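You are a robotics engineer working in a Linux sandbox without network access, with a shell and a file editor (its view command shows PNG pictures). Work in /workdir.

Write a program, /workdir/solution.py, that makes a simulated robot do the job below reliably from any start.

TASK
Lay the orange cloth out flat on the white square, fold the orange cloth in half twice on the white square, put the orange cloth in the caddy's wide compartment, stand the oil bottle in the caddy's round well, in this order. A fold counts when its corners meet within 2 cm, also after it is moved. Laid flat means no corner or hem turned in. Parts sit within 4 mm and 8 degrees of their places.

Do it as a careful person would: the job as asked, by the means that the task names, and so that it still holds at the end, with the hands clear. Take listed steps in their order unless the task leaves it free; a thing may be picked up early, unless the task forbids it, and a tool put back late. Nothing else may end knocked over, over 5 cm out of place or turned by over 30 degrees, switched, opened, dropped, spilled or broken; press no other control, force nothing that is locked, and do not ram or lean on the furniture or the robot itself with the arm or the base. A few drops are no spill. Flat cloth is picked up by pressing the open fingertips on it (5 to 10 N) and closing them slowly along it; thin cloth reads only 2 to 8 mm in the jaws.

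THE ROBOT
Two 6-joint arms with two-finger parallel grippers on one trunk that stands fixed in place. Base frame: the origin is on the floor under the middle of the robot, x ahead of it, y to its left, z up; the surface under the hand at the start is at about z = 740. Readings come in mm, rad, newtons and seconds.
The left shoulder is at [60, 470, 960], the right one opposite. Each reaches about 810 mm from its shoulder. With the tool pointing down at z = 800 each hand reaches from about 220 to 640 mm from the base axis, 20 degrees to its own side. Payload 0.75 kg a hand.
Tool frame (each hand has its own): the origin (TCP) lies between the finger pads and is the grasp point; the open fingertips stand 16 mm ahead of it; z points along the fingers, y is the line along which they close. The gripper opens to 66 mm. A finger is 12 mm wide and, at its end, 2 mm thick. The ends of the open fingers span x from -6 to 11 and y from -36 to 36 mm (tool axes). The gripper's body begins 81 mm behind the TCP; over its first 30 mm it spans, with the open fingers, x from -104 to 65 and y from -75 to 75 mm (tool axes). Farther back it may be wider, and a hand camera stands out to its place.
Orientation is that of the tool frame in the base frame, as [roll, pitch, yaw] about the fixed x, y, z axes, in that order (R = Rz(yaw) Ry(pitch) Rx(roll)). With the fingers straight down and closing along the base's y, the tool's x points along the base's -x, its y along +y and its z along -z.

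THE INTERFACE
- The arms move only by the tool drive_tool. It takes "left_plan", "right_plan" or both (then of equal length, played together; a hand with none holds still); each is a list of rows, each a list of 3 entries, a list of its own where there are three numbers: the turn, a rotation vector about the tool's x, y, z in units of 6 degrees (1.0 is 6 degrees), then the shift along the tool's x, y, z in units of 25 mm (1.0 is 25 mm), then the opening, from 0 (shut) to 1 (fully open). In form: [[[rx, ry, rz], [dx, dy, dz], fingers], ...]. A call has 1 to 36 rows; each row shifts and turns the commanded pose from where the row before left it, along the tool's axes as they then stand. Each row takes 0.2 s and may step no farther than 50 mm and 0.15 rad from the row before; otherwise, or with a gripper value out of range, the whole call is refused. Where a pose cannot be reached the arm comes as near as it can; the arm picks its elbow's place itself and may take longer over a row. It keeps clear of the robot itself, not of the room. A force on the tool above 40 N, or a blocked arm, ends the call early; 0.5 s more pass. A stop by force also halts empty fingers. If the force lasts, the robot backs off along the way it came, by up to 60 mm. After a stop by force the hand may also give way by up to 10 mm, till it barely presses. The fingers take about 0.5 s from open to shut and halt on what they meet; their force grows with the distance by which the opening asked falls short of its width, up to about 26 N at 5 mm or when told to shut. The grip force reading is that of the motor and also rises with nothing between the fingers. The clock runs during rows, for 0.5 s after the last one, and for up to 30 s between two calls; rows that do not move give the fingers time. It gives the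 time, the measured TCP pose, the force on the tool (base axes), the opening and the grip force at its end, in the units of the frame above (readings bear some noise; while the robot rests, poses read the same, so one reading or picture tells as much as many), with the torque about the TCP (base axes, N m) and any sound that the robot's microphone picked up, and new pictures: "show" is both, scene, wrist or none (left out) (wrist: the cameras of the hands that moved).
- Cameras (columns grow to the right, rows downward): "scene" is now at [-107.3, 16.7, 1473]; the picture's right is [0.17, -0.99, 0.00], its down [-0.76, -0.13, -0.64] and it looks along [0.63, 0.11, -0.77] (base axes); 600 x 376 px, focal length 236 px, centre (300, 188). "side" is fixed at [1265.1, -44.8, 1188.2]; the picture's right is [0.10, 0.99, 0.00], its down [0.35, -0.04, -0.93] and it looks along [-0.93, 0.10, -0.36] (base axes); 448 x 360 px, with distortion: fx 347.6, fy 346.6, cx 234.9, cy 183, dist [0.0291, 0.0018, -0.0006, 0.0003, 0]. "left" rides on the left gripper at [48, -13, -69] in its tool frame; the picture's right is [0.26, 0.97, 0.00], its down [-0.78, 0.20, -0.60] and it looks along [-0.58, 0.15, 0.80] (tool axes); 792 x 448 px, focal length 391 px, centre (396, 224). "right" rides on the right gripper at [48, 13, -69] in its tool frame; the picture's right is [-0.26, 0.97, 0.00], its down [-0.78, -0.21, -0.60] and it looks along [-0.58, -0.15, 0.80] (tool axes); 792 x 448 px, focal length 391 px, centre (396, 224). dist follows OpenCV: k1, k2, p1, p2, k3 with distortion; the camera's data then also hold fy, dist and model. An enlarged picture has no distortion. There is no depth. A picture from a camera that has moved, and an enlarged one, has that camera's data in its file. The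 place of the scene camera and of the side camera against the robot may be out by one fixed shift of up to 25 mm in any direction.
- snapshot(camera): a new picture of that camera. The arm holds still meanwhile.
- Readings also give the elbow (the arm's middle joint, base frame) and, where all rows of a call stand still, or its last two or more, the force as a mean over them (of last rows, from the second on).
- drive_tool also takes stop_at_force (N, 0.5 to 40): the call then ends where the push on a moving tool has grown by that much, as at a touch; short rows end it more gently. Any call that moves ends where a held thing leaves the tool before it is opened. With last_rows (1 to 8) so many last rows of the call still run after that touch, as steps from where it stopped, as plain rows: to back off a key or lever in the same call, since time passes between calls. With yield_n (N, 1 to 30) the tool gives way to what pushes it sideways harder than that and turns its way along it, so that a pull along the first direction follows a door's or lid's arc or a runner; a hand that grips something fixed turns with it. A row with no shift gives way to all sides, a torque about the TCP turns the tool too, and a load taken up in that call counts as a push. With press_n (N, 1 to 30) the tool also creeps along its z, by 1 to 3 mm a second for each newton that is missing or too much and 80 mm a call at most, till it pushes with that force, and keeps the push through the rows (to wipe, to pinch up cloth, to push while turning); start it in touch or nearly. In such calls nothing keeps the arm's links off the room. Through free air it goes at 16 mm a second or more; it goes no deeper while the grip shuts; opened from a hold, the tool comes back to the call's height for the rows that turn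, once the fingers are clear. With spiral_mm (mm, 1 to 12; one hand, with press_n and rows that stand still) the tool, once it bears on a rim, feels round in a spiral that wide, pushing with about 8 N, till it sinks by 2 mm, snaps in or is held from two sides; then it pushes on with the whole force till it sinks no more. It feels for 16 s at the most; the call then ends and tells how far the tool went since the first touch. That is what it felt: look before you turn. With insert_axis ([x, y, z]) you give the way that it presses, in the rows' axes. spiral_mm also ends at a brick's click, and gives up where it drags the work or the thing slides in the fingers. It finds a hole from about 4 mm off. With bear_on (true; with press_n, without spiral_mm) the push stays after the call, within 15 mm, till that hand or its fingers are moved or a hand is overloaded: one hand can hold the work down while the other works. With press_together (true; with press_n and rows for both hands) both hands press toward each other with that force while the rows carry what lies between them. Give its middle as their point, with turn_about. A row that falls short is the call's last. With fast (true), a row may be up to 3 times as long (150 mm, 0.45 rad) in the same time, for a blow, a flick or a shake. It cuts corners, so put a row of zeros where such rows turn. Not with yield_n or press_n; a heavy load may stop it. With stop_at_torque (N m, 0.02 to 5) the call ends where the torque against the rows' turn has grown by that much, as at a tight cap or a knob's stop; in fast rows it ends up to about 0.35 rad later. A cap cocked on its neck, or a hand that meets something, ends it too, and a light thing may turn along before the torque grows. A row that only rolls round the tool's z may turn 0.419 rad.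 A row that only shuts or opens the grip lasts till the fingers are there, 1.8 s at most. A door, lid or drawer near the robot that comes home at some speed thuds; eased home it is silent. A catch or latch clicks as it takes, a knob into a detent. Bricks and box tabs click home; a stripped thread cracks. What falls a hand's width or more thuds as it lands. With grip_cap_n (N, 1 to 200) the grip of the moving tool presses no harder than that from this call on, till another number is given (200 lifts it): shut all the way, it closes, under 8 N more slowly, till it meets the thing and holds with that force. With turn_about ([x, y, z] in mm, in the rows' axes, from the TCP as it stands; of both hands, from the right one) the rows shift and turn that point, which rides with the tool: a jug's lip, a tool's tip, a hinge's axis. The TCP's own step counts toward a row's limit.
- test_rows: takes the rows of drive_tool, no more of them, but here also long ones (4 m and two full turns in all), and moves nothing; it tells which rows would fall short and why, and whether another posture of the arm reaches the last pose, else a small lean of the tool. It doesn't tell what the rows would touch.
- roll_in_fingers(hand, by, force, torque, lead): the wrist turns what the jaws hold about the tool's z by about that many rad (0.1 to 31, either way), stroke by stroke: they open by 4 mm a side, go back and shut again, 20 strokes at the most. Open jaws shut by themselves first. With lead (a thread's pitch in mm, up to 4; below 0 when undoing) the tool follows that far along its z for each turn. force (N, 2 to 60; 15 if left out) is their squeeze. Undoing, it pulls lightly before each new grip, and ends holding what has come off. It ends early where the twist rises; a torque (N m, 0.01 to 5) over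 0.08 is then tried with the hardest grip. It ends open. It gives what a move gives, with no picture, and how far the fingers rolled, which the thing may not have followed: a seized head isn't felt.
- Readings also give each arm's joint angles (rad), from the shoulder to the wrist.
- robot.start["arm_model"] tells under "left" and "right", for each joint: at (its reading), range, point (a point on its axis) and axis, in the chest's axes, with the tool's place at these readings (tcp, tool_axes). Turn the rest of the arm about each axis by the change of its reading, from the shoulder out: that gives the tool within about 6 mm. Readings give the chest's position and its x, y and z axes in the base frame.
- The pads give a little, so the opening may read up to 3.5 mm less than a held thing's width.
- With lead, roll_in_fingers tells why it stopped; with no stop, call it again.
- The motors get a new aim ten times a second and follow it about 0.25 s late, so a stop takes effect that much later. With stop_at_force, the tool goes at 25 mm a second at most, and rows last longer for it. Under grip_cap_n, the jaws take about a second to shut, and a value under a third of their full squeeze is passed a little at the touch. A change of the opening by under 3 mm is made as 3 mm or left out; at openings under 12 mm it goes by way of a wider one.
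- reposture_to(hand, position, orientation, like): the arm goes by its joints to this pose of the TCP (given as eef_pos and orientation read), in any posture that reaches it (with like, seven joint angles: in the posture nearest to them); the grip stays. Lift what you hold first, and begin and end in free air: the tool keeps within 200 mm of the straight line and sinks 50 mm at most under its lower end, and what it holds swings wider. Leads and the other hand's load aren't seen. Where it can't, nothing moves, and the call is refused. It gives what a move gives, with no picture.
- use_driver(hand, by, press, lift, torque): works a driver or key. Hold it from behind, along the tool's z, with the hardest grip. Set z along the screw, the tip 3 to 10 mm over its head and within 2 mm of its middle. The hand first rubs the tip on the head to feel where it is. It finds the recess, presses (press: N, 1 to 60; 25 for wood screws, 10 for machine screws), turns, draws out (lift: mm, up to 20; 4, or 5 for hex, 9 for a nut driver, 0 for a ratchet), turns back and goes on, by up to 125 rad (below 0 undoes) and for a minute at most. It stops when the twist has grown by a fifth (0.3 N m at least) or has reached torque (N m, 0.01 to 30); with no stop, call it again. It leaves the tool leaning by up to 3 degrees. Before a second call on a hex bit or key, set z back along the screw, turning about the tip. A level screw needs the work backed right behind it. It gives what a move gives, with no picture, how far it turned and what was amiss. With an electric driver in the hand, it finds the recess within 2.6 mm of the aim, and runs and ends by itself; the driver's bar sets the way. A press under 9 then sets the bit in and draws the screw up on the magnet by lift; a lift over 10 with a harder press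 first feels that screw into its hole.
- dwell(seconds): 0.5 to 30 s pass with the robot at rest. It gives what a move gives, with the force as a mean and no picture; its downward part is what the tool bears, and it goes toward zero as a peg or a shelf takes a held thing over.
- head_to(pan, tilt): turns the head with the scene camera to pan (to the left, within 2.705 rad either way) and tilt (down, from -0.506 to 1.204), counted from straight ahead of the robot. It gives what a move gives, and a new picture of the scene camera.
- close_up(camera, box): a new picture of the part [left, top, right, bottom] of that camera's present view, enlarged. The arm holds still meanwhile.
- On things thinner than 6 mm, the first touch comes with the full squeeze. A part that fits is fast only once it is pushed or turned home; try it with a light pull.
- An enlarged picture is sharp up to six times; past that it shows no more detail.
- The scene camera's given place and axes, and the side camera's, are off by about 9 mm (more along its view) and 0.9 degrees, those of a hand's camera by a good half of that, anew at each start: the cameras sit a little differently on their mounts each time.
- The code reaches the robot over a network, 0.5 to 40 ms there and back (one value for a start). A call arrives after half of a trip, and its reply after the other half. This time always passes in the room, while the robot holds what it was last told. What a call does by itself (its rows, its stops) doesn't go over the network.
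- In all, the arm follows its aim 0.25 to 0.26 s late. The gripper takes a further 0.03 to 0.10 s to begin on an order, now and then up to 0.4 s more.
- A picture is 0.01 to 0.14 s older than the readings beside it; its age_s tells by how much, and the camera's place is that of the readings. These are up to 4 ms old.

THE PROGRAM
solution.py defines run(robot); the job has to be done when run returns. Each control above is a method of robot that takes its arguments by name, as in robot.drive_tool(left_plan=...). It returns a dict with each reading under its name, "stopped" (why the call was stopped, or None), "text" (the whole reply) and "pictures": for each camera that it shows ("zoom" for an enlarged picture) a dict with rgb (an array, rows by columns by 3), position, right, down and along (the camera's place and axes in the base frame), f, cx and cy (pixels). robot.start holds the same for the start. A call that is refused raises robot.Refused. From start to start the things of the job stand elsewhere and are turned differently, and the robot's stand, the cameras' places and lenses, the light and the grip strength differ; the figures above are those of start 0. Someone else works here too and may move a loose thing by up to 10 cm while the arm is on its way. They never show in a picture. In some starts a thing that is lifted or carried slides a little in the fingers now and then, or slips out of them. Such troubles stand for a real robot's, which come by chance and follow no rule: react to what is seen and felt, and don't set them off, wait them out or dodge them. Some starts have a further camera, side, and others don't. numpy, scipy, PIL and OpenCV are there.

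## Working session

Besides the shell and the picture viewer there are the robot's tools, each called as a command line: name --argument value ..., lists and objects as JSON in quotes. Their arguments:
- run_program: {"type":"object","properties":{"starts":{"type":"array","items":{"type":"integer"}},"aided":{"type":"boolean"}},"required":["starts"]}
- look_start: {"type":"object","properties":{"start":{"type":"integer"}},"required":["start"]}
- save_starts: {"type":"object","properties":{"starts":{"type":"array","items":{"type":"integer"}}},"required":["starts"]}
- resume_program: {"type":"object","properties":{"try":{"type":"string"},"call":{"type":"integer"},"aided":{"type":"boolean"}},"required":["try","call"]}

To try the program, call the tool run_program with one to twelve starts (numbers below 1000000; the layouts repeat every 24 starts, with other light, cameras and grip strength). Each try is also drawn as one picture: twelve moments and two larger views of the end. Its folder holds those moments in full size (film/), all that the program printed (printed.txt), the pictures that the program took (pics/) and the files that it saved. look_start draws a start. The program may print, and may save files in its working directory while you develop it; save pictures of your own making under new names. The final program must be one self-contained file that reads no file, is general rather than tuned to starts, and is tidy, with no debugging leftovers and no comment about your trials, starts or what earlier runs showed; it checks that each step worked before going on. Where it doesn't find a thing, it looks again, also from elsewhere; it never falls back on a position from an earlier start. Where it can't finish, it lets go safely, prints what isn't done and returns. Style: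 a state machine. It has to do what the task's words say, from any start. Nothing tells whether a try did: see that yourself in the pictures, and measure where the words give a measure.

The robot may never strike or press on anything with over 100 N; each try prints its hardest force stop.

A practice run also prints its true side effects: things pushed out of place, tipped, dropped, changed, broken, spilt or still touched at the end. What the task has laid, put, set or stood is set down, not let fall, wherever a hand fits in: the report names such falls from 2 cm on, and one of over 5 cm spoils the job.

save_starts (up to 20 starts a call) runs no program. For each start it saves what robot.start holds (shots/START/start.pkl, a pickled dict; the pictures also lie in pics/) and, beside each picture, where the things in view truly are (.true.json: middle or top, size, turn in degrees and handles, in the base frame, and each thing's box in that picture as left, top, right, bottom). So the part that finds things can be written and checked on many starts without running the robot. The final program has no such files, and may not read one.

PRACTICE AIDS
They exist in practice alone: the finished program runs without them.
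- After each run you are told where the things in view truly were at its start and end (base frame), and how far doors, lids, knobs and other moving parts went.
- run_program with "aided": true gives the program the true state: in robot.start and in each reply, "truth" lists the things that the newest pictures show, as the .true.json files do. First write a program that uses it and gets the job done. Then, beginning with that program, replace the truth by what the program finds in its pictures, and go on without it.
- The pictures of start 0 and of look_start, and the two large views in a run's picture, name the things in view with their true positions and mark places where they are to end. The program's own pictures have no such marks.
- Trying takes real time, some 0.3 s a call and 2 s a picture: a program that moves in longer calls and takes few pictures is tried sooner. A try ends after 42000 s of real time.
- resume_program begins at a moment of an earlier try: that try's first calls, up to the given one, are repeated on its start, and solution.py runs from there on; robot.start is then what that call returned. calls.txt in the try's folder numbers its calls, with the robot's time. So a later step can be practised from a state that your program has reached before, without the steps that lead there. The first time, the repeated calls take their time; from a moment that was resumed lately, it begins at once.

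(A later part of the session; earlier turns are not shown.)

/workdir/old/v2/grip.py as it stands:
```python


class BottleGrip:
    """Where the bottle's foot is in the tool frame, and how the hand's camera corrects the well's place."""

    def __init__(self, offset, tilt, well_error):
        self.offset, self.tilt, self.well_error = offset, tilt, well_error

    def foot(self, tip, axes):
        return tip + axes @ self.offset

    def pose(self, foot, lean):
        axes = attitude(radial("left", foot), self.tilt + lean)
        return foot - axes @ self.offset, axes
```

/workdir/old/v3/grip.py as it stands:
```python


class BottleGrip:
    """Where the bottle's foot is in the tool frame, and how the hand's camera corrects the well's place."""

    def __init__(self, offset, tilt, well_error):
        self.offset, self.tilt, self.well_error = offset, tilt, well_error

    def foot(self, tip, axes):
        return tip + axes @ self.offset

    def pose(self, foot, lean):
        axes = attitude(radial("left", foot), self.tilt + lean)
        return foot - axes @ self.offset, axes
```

View /workdir/pics/m.png

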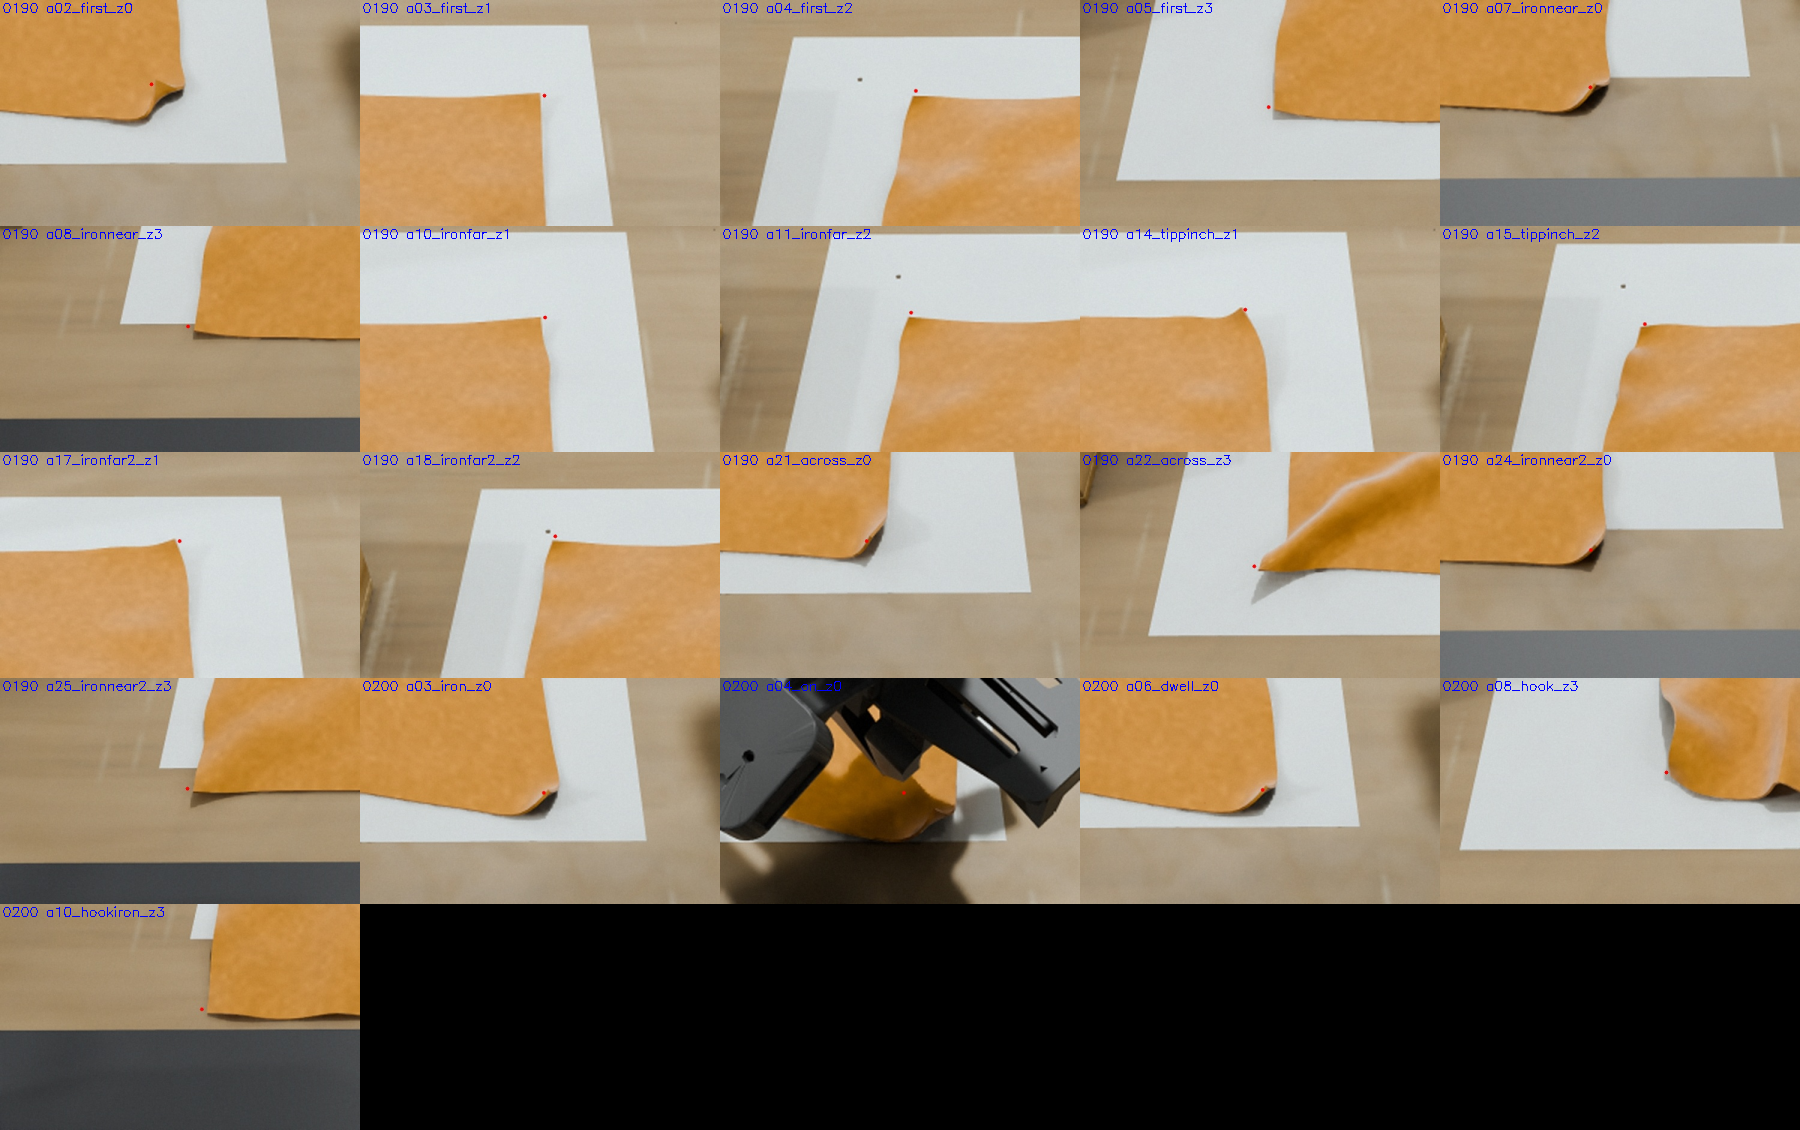

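```bash
cd /workdir && wc -l src/*.py && cat build.sh mk.sh
```

```text
   321 src/base.py
   135 src/cloth.py
    19 src/e1.py
    36 src/e2.py
    80 src/e3.py
    93 src/e4.py
    25 src/exp_common.py
    14 src/grip.py
   203 src/handling.py
   111 src/job_bottle.py
   156 src/job_flat.py
   105 src/job_fold.py
   101 src/job_look.py
    51 src/r10.py
    33 src/r11.py
    22 src/r12.py
    19 src/r13.py
    33 src/r14.py
    11 src/r15.py
     7 src/r16.py
     2 src/r17.py
    21 src/r18.py
     2 src/r19.py
     2 src/r20.py
    63 src/r3.py
    85 src/r4.py
    47 src/r5.py
    31 src/r6.py
    72 src/r7.py
    24 src/r8.py
    18 src/r9.py
    79 src/things.py
   231 src/vision.py
   131 src/x1.py
  2383 total
#!/bin/sh
cd /workdir; cat src/base.py src/vision.py src/cloth.py src/things.py src/handling.py src/grip.py src/job_look.py src/job_flat.py src/job_fold.py src/job_bottle.py src/exp_common.py src/e4.py "$@" > solution.py; python3 -m py_compile solution.py
#!/bin/sh
# mk.sh RUN_FOLDER src/rN.py : builds a resume program with that run's calibration
cd /workdir; echo "ST = $(grep -m1 STATE runs/$1/log.txt | cut -c7-)" > /tmp/st.py; shift; ./build.sh /tmp/st.py "$@"
```

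```bash
cd /workdir && cat src/base.py src/handling.py
```

```text
"""Lay a cloth flat, fold it twice, put it in a caddy and stand a bottle in the caddy's well.

Lengths are in mm and angles in rad, in the base frame. A pose is (tip, axes): the point between
the fingertips and the tool's axes as columns.
"""
import collections
import copy
import re

import cv2
import numpy as np
from scipy import ndimage, optimize
from scipy.spatial.transform import Rotation

HANDS = ("left", "right")
SIDE = {"left": 1.0, "right": -1.0}
OTHER = {"left": "right", "right": "left"}
SHOULDER = {hand: np.array([60.0, 470.0 * SIDE[hand], 960.0]) for hand in HANDS}
UPPER_ARM, FOREARM, WRIST_TO_TIP, TCP_TO_TIP = 305.9, 300.0, 216.0, 16.0
WRIST_REACH = 586.0
LOWEST_ELBOW = (302.0, 47.0)
FRICTION = np.array([1.5, 3.3, 5.9, 3.2, 2.8, 3.1]) / 1000
LOADED_FRICTION = np.array([0.0, 9.7, 0.0, 0.0, 0.0, 0.0]) / 1000
SAG = np.array([0.0, 20.2, 12.9, 0.0, 0.0, 0.0]) / 1000
COMPLIANCE = np.array([0.0, 2.2, 3.0, 0.0, 12.0, 0.0]) / 1e6  # rad per N mm
REVERSAL = np.array([1.0, 3.0, 3.0, 3.0, 3.0, 3.0]) / 1000
FULL_OPEN = 66.0
FINGER_CORNERS = np.array([[8.3, -33.8, 0.0], [8.3, 33.8, 0.0]])
STAND_FRONT, STAND_TOP = 208.0, 833.0
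UP = np.array([0.0, 0.0, 1.0])

TABLE = 740.0
TABLE_FRONT, TABLE_RIGHT = 300.0, 550.0  # from the middle of the white square
SQUARE = 380.0
CLOTH = 300.0
CADDY_TOP, CADDY_FLOOR = TABLE + 40.0, TABLE + 6.0
COMPARTMENT = np.array([196.0, 190.0])
WELL, WELL_TO_COMPARTMENT = 41.5, 126.5
BOTTLE, BOTTLE_HEIGHT, CAP, CAP_HEIGHT = 40.0, 114.0, 23.5, 16.0


# ---------------------------------------------------------------- geometry

def norm(v):
    return float(np.linalg.norm(v))


def unit(v):
    return np.asarray(v, float) / (norm(v) + 1e-12)


def heading(angle):
    return np.array([np.cos(angle), np.sin(angle)])


def bearing(v):
    return float(np.arctan2(v[1], v[0]))


def wrapped(angle, period=2 * np.pi):
    return (angle + period / 2) % period - period / 2


def cross2(a, b):
    return a[..., 0] * b[..., 1] - a[..., 1] * b[..., 0]


def turned(points, angle):
    c, s = np.cos(angle), np.sin(angle)
    return np.asarray(points, float) @ np.array([[c, s], [-s, c]])


def raised(points, z):
    points = np.asarray(points, float)[..., :2]
    return np.concatenate([points, np.full_like(points[..., :1], z)], -1)


def rectangle(middle, size, yaw=0.0):
    return middle[:2] + turned(np.array([[-0.5, -0.5], [0.5, -0.5], [0.5, 0.5], [-0.5, 0.5]]) * size, yaw)


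def spin(vector):
    return cv2.Rodrigues(np.asarray(vector, float))[0]


def attitude(yaw=0.0, tilt=0.0):
    """Tool axes with the fingers down, leaning by tilt toward the heading yaw; the jaws close level."""
    return spin(UP * yaw) @ spin([0.0, -tilt, 0.0]) @ np.diag([-1.0, 1.0, -1.0])


# ---------------------------------------------------------------- the arms

def radial(hand, point):
    return bearing(np.asarray(point)[:2] - SHOULDER[hand][:2])


def extension(hand, tip, axes):
    """How far the arm is stretched; low poses count for more, since the elbow stays above the shoulder."""
    wrist = tip - WRIST_TO_TIP * axes[:, 2] - SHOULDER[hand]
    from_elbow = np.hypot(max(norm(wrist[:2]) - LOWEST_ELBOW[0], 0.0), min(wrist[2] - LOWEST_ELBOW[1], 0.0))
    return max(norm(wrist), WRIST_REACH + from_elbow - (FOREARM - 8.0))


def joint_lines(hand, tip, axes):
    """A point on each joint's axis, and the axis, with the elbow up."""
    shoulder, wrist = SHOULDER[hand], tip - WRIST_TO_TIP * axes[:, 2]
    along, length = unit(wrist - shoulder), norm(wrist - shoulder)
    across = unit(np.cross(UP, along))
    foot = (UPPER_ARM ** 2 - FOREARM ** 2 + length ** 2) / (2 * length)
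    elbow = shoulder + foot * along + np.sqrt(max(UPPER_ARM ** 2 - foot ** 2, 0.0)) * np.cross(along, across)
    forearm = unit(wrist - elbow)
    return ([shoulder, shoulder, elbow, wrist, wrist, wrist],
            [UP, across, across, forearm, unit(np.cross(forearm, axes[:, 2])), axes[:, 2]])


def wrist_bend(hand, tip, axes):
    """How far the tool is bent down from the forearm's line; at zero the wrist locks."""
    _, lines = joint_lines(hand, tip, axes)
    return float(np.arctan2(np.cross(lines[3], axes[:, 2]) @ lines[1], lines[3] @ axes[:, 2]))


def wrist_roll(hand, tip, axes):
    """The angle of the last joint, which can't pass half a turn."""
    bend = joint_lines(hand, tip, axes)[1][4]
    return float(np.arctan2(np.cross(axes[:, 1], bend) @ axes[:, 2], bend @ axes[:, 1]))


def swing_and_twist(hand, before, after):
    """The swing of the tool's z and the twist about it from one pose to another, the way round that the wrist can go."""
    normal = np.cross(before[1][:, 2], after[1][:, 2])
    swing = unit(normal) * np.arctan2(norm(normal), before[1][:, 2] @ after[1][:, 2])
    swung = spin(swing) @ before[1]
    twist = bearing(swung.T @ after[1][:, 0])
    roll = wrist_roll(hand, *before)
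    roll += wrapped(wrist_roll(hand, after[0], swung) - roll) - twist
    return swing, twist + 2 * np.pi * np.round(roll / (2 * np.pi))


def displaced(lines, offsets, tip, axes):
    """The pose after each joint has turned by its offset."""
    for point, axis, angle in list(zip(*lines, offsets))[::-1]:
        turn = spin(axis * angle)
        tip, axes = point + turn @ (tip - point), turn @ axes
    return tip, axes


def within_reach(hand, tip, axes):
    """The axes, leant away from the shoulder or toward it just as far as the arm needs."""
    across = raised(heading(radial(hand, tip) + np.pi / 2), 0.0)
    for _ in range(180):
        if extension(hand, tip, axes) <= WRIST_REACH:
            break
        axes = spin(-0.01 * across) @ axes
    for _ in range(90):
        back = spin(0.01 * across) @ axes
        if wrist_bend(hand, tip, axes) >= 0.3 or extension(hand, tip, back) > WRIST_REACH:
            break
        axes = back
    return axes


def lean_from(partner, place, yaw):
    """The tilt that keeps a hand's body clear of the other hand."""
    if partner is None:
        return 0.0
    toward = partner[:2] - place[:2]
    return float(heading(yaw) @ unit(toward) * np.interp(norm(toward), [220.0, 310.0], [0.45, 0.0]))


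def level_attitude(hand, tip, yaw, partner=None):
    """The most upright (yaw, tilt) with level jaws, as near to yaw as the arm reaches; or None."""
    outward = radial(hand, tip)
    wanted = wrapped(yaw - outward, np.pi)
    for share in np.linspace(1.0, 0.0, 11):
        swing = wanted * share
        for tilt in np.arange(max(0.0, lean_from(partner, tip, outward + swing)), 0.81, 0.02):
            if extension(hand, tip, attitude(outward + swing, tilt)) <= WRIST_REACH - 3:
                if abs(np.sin(swing)) * np.sin(tilt) < 0.3:
                    return outward + swing, tilt
                break
    return None


def joint_turns(lines, before, after):
    """How far each joint turns on a short way between two poses."""
    effect = np.array([np.append(np.cross(axis, after[0] - point), 200 * axis) for point, axis in zip(*lines)]).T
    change = np.append(after[0] - before[0], 200 * Rotation.from_matrix(after[1] @ before[1].T).as_rotvec())
    return np.linalg.solve(effect.T @ effect + 25 * np.eye(6), effect.T @ change)


def levers(lines, place):
    """For each joint, the lever of a downward force at this place."""
    return np.array([axis @ np.cross(place - point, -UP) for point, axis in zip(*lines)])


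def joint_lag(lines, tip, axes, trend, push):
    """How far each joint rests from its command: by weight, by friction against its trend (-1 to 1) and by a push down."""
    load = levers(lines, tip - 120 * axes[:, 2]) / 500
    return SAG * load - trend * (FRICTION + LOADED_FRICTION * load) - push * COMPLIANCE * levers(lines, tip)


class Arms:
    """Drives both hands to true poses, allowing for the joints' offsets, sag and friction."""

    def __init__(self, robot):
        self.robot = robot
        self.last = robot.start
        self.offsets = {hand: np.zeros(6) for hand in HANDS}
        self.trend = {hand: np.zeros(6) for hand in HANDS}
        self.opening = {hand: self.width(hand) if self.width(hand) > 12 else 0.0 for hand in HANDS}
        self.sent, self.aims = {}, {}
        for hand in HANDS:
            self.take_over(hand)

    def take_over(self, hand):
        """Rows are relative to the robot's own command; this makes that command known."""
        self.sent[hand], self.aims[hand] = self.reading(hand), self.pose(hand)
        try:
            self.last = self.robot.reposture_to(hand=hand, position=self.last[hand + "_eef_pos"],
                                                orientation=self.last[hand + "_orientation"],
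                                                like=self.last[hand + "_joint angles"])
        except self.robot.Refused:
            pass

    def reading(self, hand):
        axes = Rotation.from_euler("xyz", self.last[hand + "_orientation"]).as_matrix()
        return np.array(self.last[hand + "_eef_pos"]) + TCP_TO_TIP * axes[:, 2], axes

    def pose(self, hand):
        reading = self.reading(hand)
        return displaced(joint_lines(hand, *reading), self.offsets[hand], *reading)

    def aim(self, hand):
        return self.aims[hand]

    def miss(self, hand):
        return self.pose(hand)[0] - self.aims[hand][0]

    def width(self, hand):
        return self.last[hand + "_grip_width"]

    def rows(self, hand, track):
        """The rows for a track, the command and trend that they end with, and whether they fell behind."""
        rows, behind = [], False
        (tip, axes), before, trend = self.sent[hand], self.aims[hand], self.trend[hand]
        for *wanted, opening, push in track:
            lines = joint_lines(hand, *wanted)
            trend = np.clip(trend + joint_turns(lines, before, wanted) / REVERSAL, -1, 1)
            if push:
                trend[1:3] = np.sign(levers(lines, wanted[0])[1:3])
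            lag = joint_lag(lines, *wanted, trend, push)
            new_tip, new_axes = displaced(lines, -self.offsets[hand] - lag, *wanted)
            shift = axes.T @ (new_tip - TCP_TO_TIP * new_axes[:, 2] - tip + TCP_TO_TIP * axes[:, 2])
            turn = Rotation.from_matrix(axes.T @ new_axes).as_rotvec()
            behind = norm(shift) > 50.0 or norm(turn) > 0.152
            shift = shift * min(1.0, 49.5 / (norm(shift) + 1e-9)) * (norm(shift) > 0.02)
            turn = turn * min(1.0, 0.148 / (norm(turn) + 1e-9)) * (norm(turn) > 1e-4)
            rows.append([(np.degrees(turn) / 6).tolist(), (shift / 25).tolist(),
                         float(np.clip(opening / FULL_OPEN, 0, 1))])
            new_axes = axes @ spin(turn)
            tip, axes = tip + axes @ shift + TCP_TO_TIP * (new_axes[:, 2] - axes[:, 2]), new_axes
            before = wanted
        return rows, (tip, axes), trend, behind

    def play(self, tracks, through_slips=True, **options):
        """Plays a (tip, axes, opening, downward push) for each row and hand. False if something cut it short.

        Thin cloth that settles in the jaws reads like a slip, so the caller checks whether it is really gone.
        """
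        count = len(next(iter(tracks.values())))
        first, spare = 0, 3
        while first < count:
            plans = {hand: self.rows(hand, track[first:first + 36]) for hand, track in tracks.items()}
            if spare and count - first < 36 and any(plan[3] for plan in plans.values()):
                tracks = {hand: track + track[-1:] for hand, track in tracks.items()}
                count, spare = count + 1, spare - 1
                continue
            self.last = self.robot.drive_tool(**{hand + "_plan": plans[hand][0] for hand in plans}, **options)
            stopped = self.last["stopped"] or ""
            cut = bool(stopped) or "out of reach" in self.last["text"]
            for hand, (rows, end, trend, _) in plans.items():
                self.opening[hand] = rows[-1][2] * FULL_OPEN
                if stopped:
                    self.sent[hand], self.aims[hand] = self.reading(hand), self.pose(hand)
                elif cut:
                    self.take_over(hand)
                else:
                    self.sent[hand], self.trend[hand] = end, trend
                    self.aims[hand] = tracks[hand][first + len(rows) - 1][:2]
            slip = re.search(r"row (\d+).*left the tool", stopped)
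            if cut and not (slip and through_slips):
                return False
            first += int(slip.group(1)) if slip else 36
        return True

    def move(self, paths, speed=220.0, push=0.0, **options):
        """Moves hands together through equally many waypoints (tip, axes, opening); None keeps a value."""
        now = {hand: (*self.aim(hand), self.opening[hand]) for hand in paths}
        tracks = {hand: [] for hand in paths}
        for points in zip(*paths.values()):
            goals, turns, count = {}, {}, 1.0
            for hand, point in zip(paths, points):
                tip, axes, opening = (old if new is None else new
                                      for old, new in zip(now[hand], (*point, None, None)))
                goals[hand] = (tip, within_reach(hand, tip, axes), opening)
                turns[hand] = swing_and_twist(hand, now[hand][:2], goals[hand][:2])
                count = max(count, norm(tip - now[hand][0]) / (0.2 * speed), norm(np.append(*turns[hand])) / 0.135)
            for share in np.linspace(0, 1, int(np.ceil(count - 1e-6)) + 1)[1:]:
                for hand in paths:
                    tip = now[hand][0] + share * (goals[hand][0] - now[hand][0])
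                    swing, twist = turns[hand]
                    axes = within_reach(hand, tip, spin(share * swing) @ now[hand][1] @ spin(share * twist * UP))
                    opening = goals[hand][2]
                    if opening > 12:
                        opening = max(12.0, now[hand][2] + share * (opening - now[hand][2]))
                    tracks[hand].append((tip, axes, opening, push))
            now = goals
        return self.play(tracks, **options)

    def rest(self, hands, rows=1, **options):
        return self.play({hand: [(*self.aim(hand), self.opening[hand], 0.0)] * rows for hand in hands}, **options)


# ---------------------------------------------------------------- handling cloth

PRESS = 9.0  # newtons
CREEP = 0.4 * UP  # a row that doesn't move at all would wait for the fingers


class Pinch:
    """Where a hand is to pinch: the outer finger's spot, the way from it to the inner finger, and the opening.

    The inner finger stays put while the jaws shut, unless the pinch is centred. Partner is the other hand's place,
    and thickness is what the jaws read at least when they have a good hold.
    """

    def __init__(self, hand, outer, inward, opening, centred=False, partner=None, stance=None, thickness=1.45):
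        self.hand, self.opening, self.centred, self.thickness = hand, opening, centred, thickness
        self.middle = outer + unit(inward) * opening / 2
        outward = heading(radial(hand, self.middle))
        utmost = self.middle + outward * (6.0 + max(0.0, outward @ unit(inward)) * opening / 2 * (not centred))
        self.stance = stance or level_attitude(hand, raised(utmost, TABLE), bearing(inward) + np.pi / 2, partner)
        if self.middle[0] < STAND_FRONT + 7 + 0.1 * abs(self.middle[1] - SHOULDER[hand][1]):
            self.stance = None
        if self.stance:
            self.yaw, self.tilt = self.stance
            self.axes = attitude(self.yaw, self.tilt)
            self.sign = np.sign(self.axes[:2, 1] @ inward)
            self.line = self.sign * self.axes[:2, 1]
            self.askew = abs(float(cross2(self.line, unit(inward))))

    @classmethod
    def at_tip(cls, hand, tip, partner=None, opening=30.0):
        """A small bite of a tip, along its middle line; a larger one would crease it for good."""
        return cls(hand, tip.place - 2.0 * tip.inward, tip.inward, opening, partner=partner)

    @classmethod
    def along_hem(cls, hand, place, along, inside, inset, opening, centred=False):
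        """A pleat across a hem, with both fingers on the cloth even where the jaws can't be set parallel to it."""
        across = turned(unit(along), np.pi / 2)
        across *= np.sign(across @ inside)
        pinch = cls(hand, place - opening / 2 * unit(along) + inset * across, along, opening, centred)
        if pinch.stance:
            pinch.middle = pinch.middle + across * max(0.0, pinch.askew * opening / 2 - 2.0)
        return pinch

    def touch(self):
        """The tool's tip when the fingers touch down."""
        pad = np.clip(2.5 + 20 * self.tilt, -4.0, 9.0)
        return raised(self.middle - pad * self.axes[:2, 0], touch_height(self.axes))

    def widen(self, more):
        self.opening += more
        if not self.centred:
            self.middle = self.middle + self.line * (more / 2 + 3.0)


def touch_height(axes):
    return TABLE + 0.5 + 9.0 * norm(axes[:2, 2])


class Handler:
    """The hands' moves with the cloth."""

    def __init__(self, arms):
        self.arms = arms
        self.held = {}

    def holds(self, *hands):
        return all(hand in self.held and 0.7 < self.arms.width(hand) < 14 for hand in hands)

    def hover(self, spots):
        """Steers the tips till they stand right above their spots. Gives the aims that this took."""
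        aims = dict(spots)
        for _ in range(3):
            self.arms.move({hand: [(aim + 7 * UP,)] for hand, aim in aims.items()}, speed=60)
            off = {hand: raised(self.arms.pose(hand)[0] - spot, 0.0) for hand, spot in spots.items()}
            if max(map(norm, off.values())) < 0.9:
                break
            aims = {hand: aims[hand] - 0.8 * np.clip(off[hand], -6, 6) for hand in spots}
        return aims

    def press_on(self, spots):
        """From just above, sets each tip on its spot and presses. Gives the poses that keep up the push."""
        arms = self.arms
        arms.play({hand: [(spot + height * UP, arms.aim(hand)[1], arms.opening[hand], push)
                          for height, push in ((4.0, 0.0), (0.5, 0.0), (0.0, PRESS))] for hand, spot in spots.items()})
        return {hand: (raised(spot, arms.pose(hand)[0][2] - 0.5), arms.aim(hand)[1]) for hand, spot in spots.items()}

    def shut_on(self, pinches):
        spots = {p.hand: p.touch() for p in pinches}
        poses, tracks = self.press_on(self.hover(spots) if pinches[0].centred else spots), {}
        for p in pinches:
            tip, axes = poses[p.hand]
            slide = 0.0 if p.centred else p.sign / 2
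            tracks[p.hand] = [(tip + slide * (p.opening - width) * axes[:, 1] - CREEP * (row % 2), axes, width, PRESS)
                              for row, width in enumerate((*np.linspace(p.opening, 13.0, 6)[1:], 0.0, 0.0), 1)]
            self.held[p.hand] = p
        self.arms.play(tracks)

    def pinch(self, pinches, from_side=0.0):
        """Presses the open fingertips on the cloth and shuts them. True if every hand then holds some."""
        arms = self.arms
        if not arms.move({p.hand: [(p.touch() + [0, SIDE[p.hand] * from_side, 80], p.axes, p.opening),
                                   (p.touch() + 40 * UP,), (p.touch() + 12 * UP,)] for p in pinches}):
            return False
        self.shut_on(pinches)
        missed = [p for p in pinches if arms.width(p.hand) < p.thickness]
        if missed:
            for p in missed:
                p.widen(10.0)
            arms.move({p.hand: [(arms.aim(p.hand)[0] + UP, None, 20.0), (arms.aim(p.hand)[0] + 2 * UP, None, p.opening),
                                (arms.aim(p.hand)[0] + 20 * UP,), (p.touch() + 16 * UP,)] for p in missed})
            self.shut_on(missed)
        return self.holds(*(p.hand for p in pinches))

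    def let_go(self, hands, sweep=(0.0, 0.0), floor=TABLE):
        """Opens the jaws close above the floor and lifts them; a sweep lays over the flap that stood in them."""
        arms, paths = self.arms, {}
        high = [hand for hand in hands if self.holds(hand) and arms.aim(hand)[0][2] > floor + 25]
        if high:
            arms.move({hand: [(raised(arms.aim(hand)[0], floor + 18),)] for hand in high}, speed=120)
        for hand in hands:
            tip = arms.aim(hand)[0]
            away = tip + raised(sweep, 0.0)
            paths[hand] = [(tip + CREEP, None, 16.0), (tip + 2 * CREEP, None, 16.0 if any(sweep) else 36.0),
                           (tip + 3 * CREEP,), (away + 4 * CREEP,), (away + 45 * UP,)]
            self.held.pop(hand, None)
        arms.move(paths, speed=110)

    def drag(self, strokes):
        """Presses the fingertips on the cloth and slides it: (from, to) for each hand. False if out of reach."""
        stances = {hand: level_attitude(hand, raised(max(ends, key=lambda p: norm(p - SHOULDER[hand][:2])), TABLE),
                                        radial(hand, ends[1]), strokes[OTHER[hand]][1]) for hand, ends in strokes.items()}
        if not all(stances.values()):
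            return False
        arms = self.arms
        axes = {hand: attitude(*stance) for hand, stance in stances.items()}
        spots = {hand: raised(strokes[hand][0], touch_height(axes[hand])) for hand in strokes}
        if not arms.move({hand: [(spot + 70 * UP, axes[hand], 16.0), (spot + 12 * UP,)] for hand, spot in spots.items()}):
            return False
        poses = self.press_on(spots)
        arms.move({hand: [(poses[hand][0] + raised(end - start, 0.0),)] for hand, (start, end) in strokes.items()}, 70, PRESS)
        arms.move({hand: [(arms.aim(hand)[0] + 45 * UP,)] for hand in strokes}, speed=110)
        return True

    @staticmethod
    def trail(length, travel, slack=20.0, last=6.0):
        """(distance, height) of a hand that lays hanging cloth down: level at first, so that its end trails."""
        laid = min(25 + slack, 0.3 * length)
        return [(0.0, length + slack), (travel - length + laid - 10, length - laid), (travel - 25, last + 12), (travel, last)]

    def lay_kite(self, start, end):
        """Hangs the cloth from the right hand and draws it out on the table. True if the hand still holds it."""
        arms = self.arms
        tip, upright = arms.aim("right")[0], attitude(bearing(end - start) + np.pi / 2)
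        arms.move({"right": [(raised(tip[:2] + 25 * self.held["right"].line, TABLE + 90),)]})
        if self.holds("right"):
            arms.move({"right": [(raised((tip[:2] + start) / 2, TABLE + 380), upright), (raised(start, TABLE + 445), upright)]})
            self.put_down({"right": [(raised(start + gone * unit(end - start), TABLE + height), upright)
                                     for gone, height in self.trail(392.0, norm(end - start), 32.0, 14.0)]})
        return self.holds("right")

    def put_down(self, paths, speed=200.0):
        self.arms.move(paths, speed=speed)

    def lay(self, start, end, length, span, ease=16.0, keep_tilts=False):
        """Both hands lift the cloth till it hangs by this length, stretch it across the way and lay it from start to end.

        True if both hands still hold it.
        """
        arms = self.arms
        tips = {hand: arms.pose(hand)[0][:2] for hand in HANDS}
        middle, line = (tips["left"] + tips["right"]) / 2, tips["left"] - tips["right"]
        turn = wrapped(np.pi / 2 - bearing(line))
        yaws = {hand: radial(hand, tips[hand]) + wrapped(bearing(arms.aim(hand)[1][:2, 1]) - np.pi / 2 - radial(hand, tips[hand]))
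                for hand in HANDS}

        def waypoint(hand, place, height, share, width):
            half = SIDE[hand] * width / 2 * heading(bearing(line) + share * turn)
            tip = raised(place + half, TABLE + height)
            yaw = np.clip(yaws[hand] + share * turn, radial(hand, tip) - 2.6, radial(hand, tip) + 2.6)
            return tip, attitude(yaw, self.held[hand].tilt if keep_tilts else lean_from(place - half, tip, yaw))

        arms.move({hand: [(raised(tips[hand] - SIDE[hand] * ease / 2 * unit(line), TABLE + 45),)] for hand in HANDS})
        if not self.holds(*HANDS):
            return False
        lift, down = {}, {}
        for hand in HANDS:
            lift[hand] = [waypoint(hand, middle + share * (start - middle), np.interp(share, [0.0, 0.8], [90.0, length + 35]),
                                   share, norm(line) - ease) for share in np.linspace(0, 1, 6)]
            lift[hand].append(waypoint(hand, start, length + 35, 1.0, span))
            down[hand] = [waypoint(hand, start + gone * unit(end - start), height, 1.0, span)
                          for gone, height in self.trail(length, norm(end - start))]
            tip, axes = down[hand][-1]
            yaw = bearing(axes[:2, 1]) - np.pi / 2
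            if extension(hand, tip, axes) > WRIST_REACH and not keep_tilts:
                stance = level_attitude(hand, raised(tip, TABLE), yaw)
                if stance:
                    axes = attitude(*stance) @ spin(np.pi * UP * (abs(wrapped(stance[0] - yaw)) > np.pi / 2))
            down[hand][-2:] = [(tip + 9 * norm(axes[:2, 2]) * UP, axes) for tip, _ in down[hand][-2:]]
        arms.move(lift)
        self.put_down(down)
        return self.holds(*HANDS)
```

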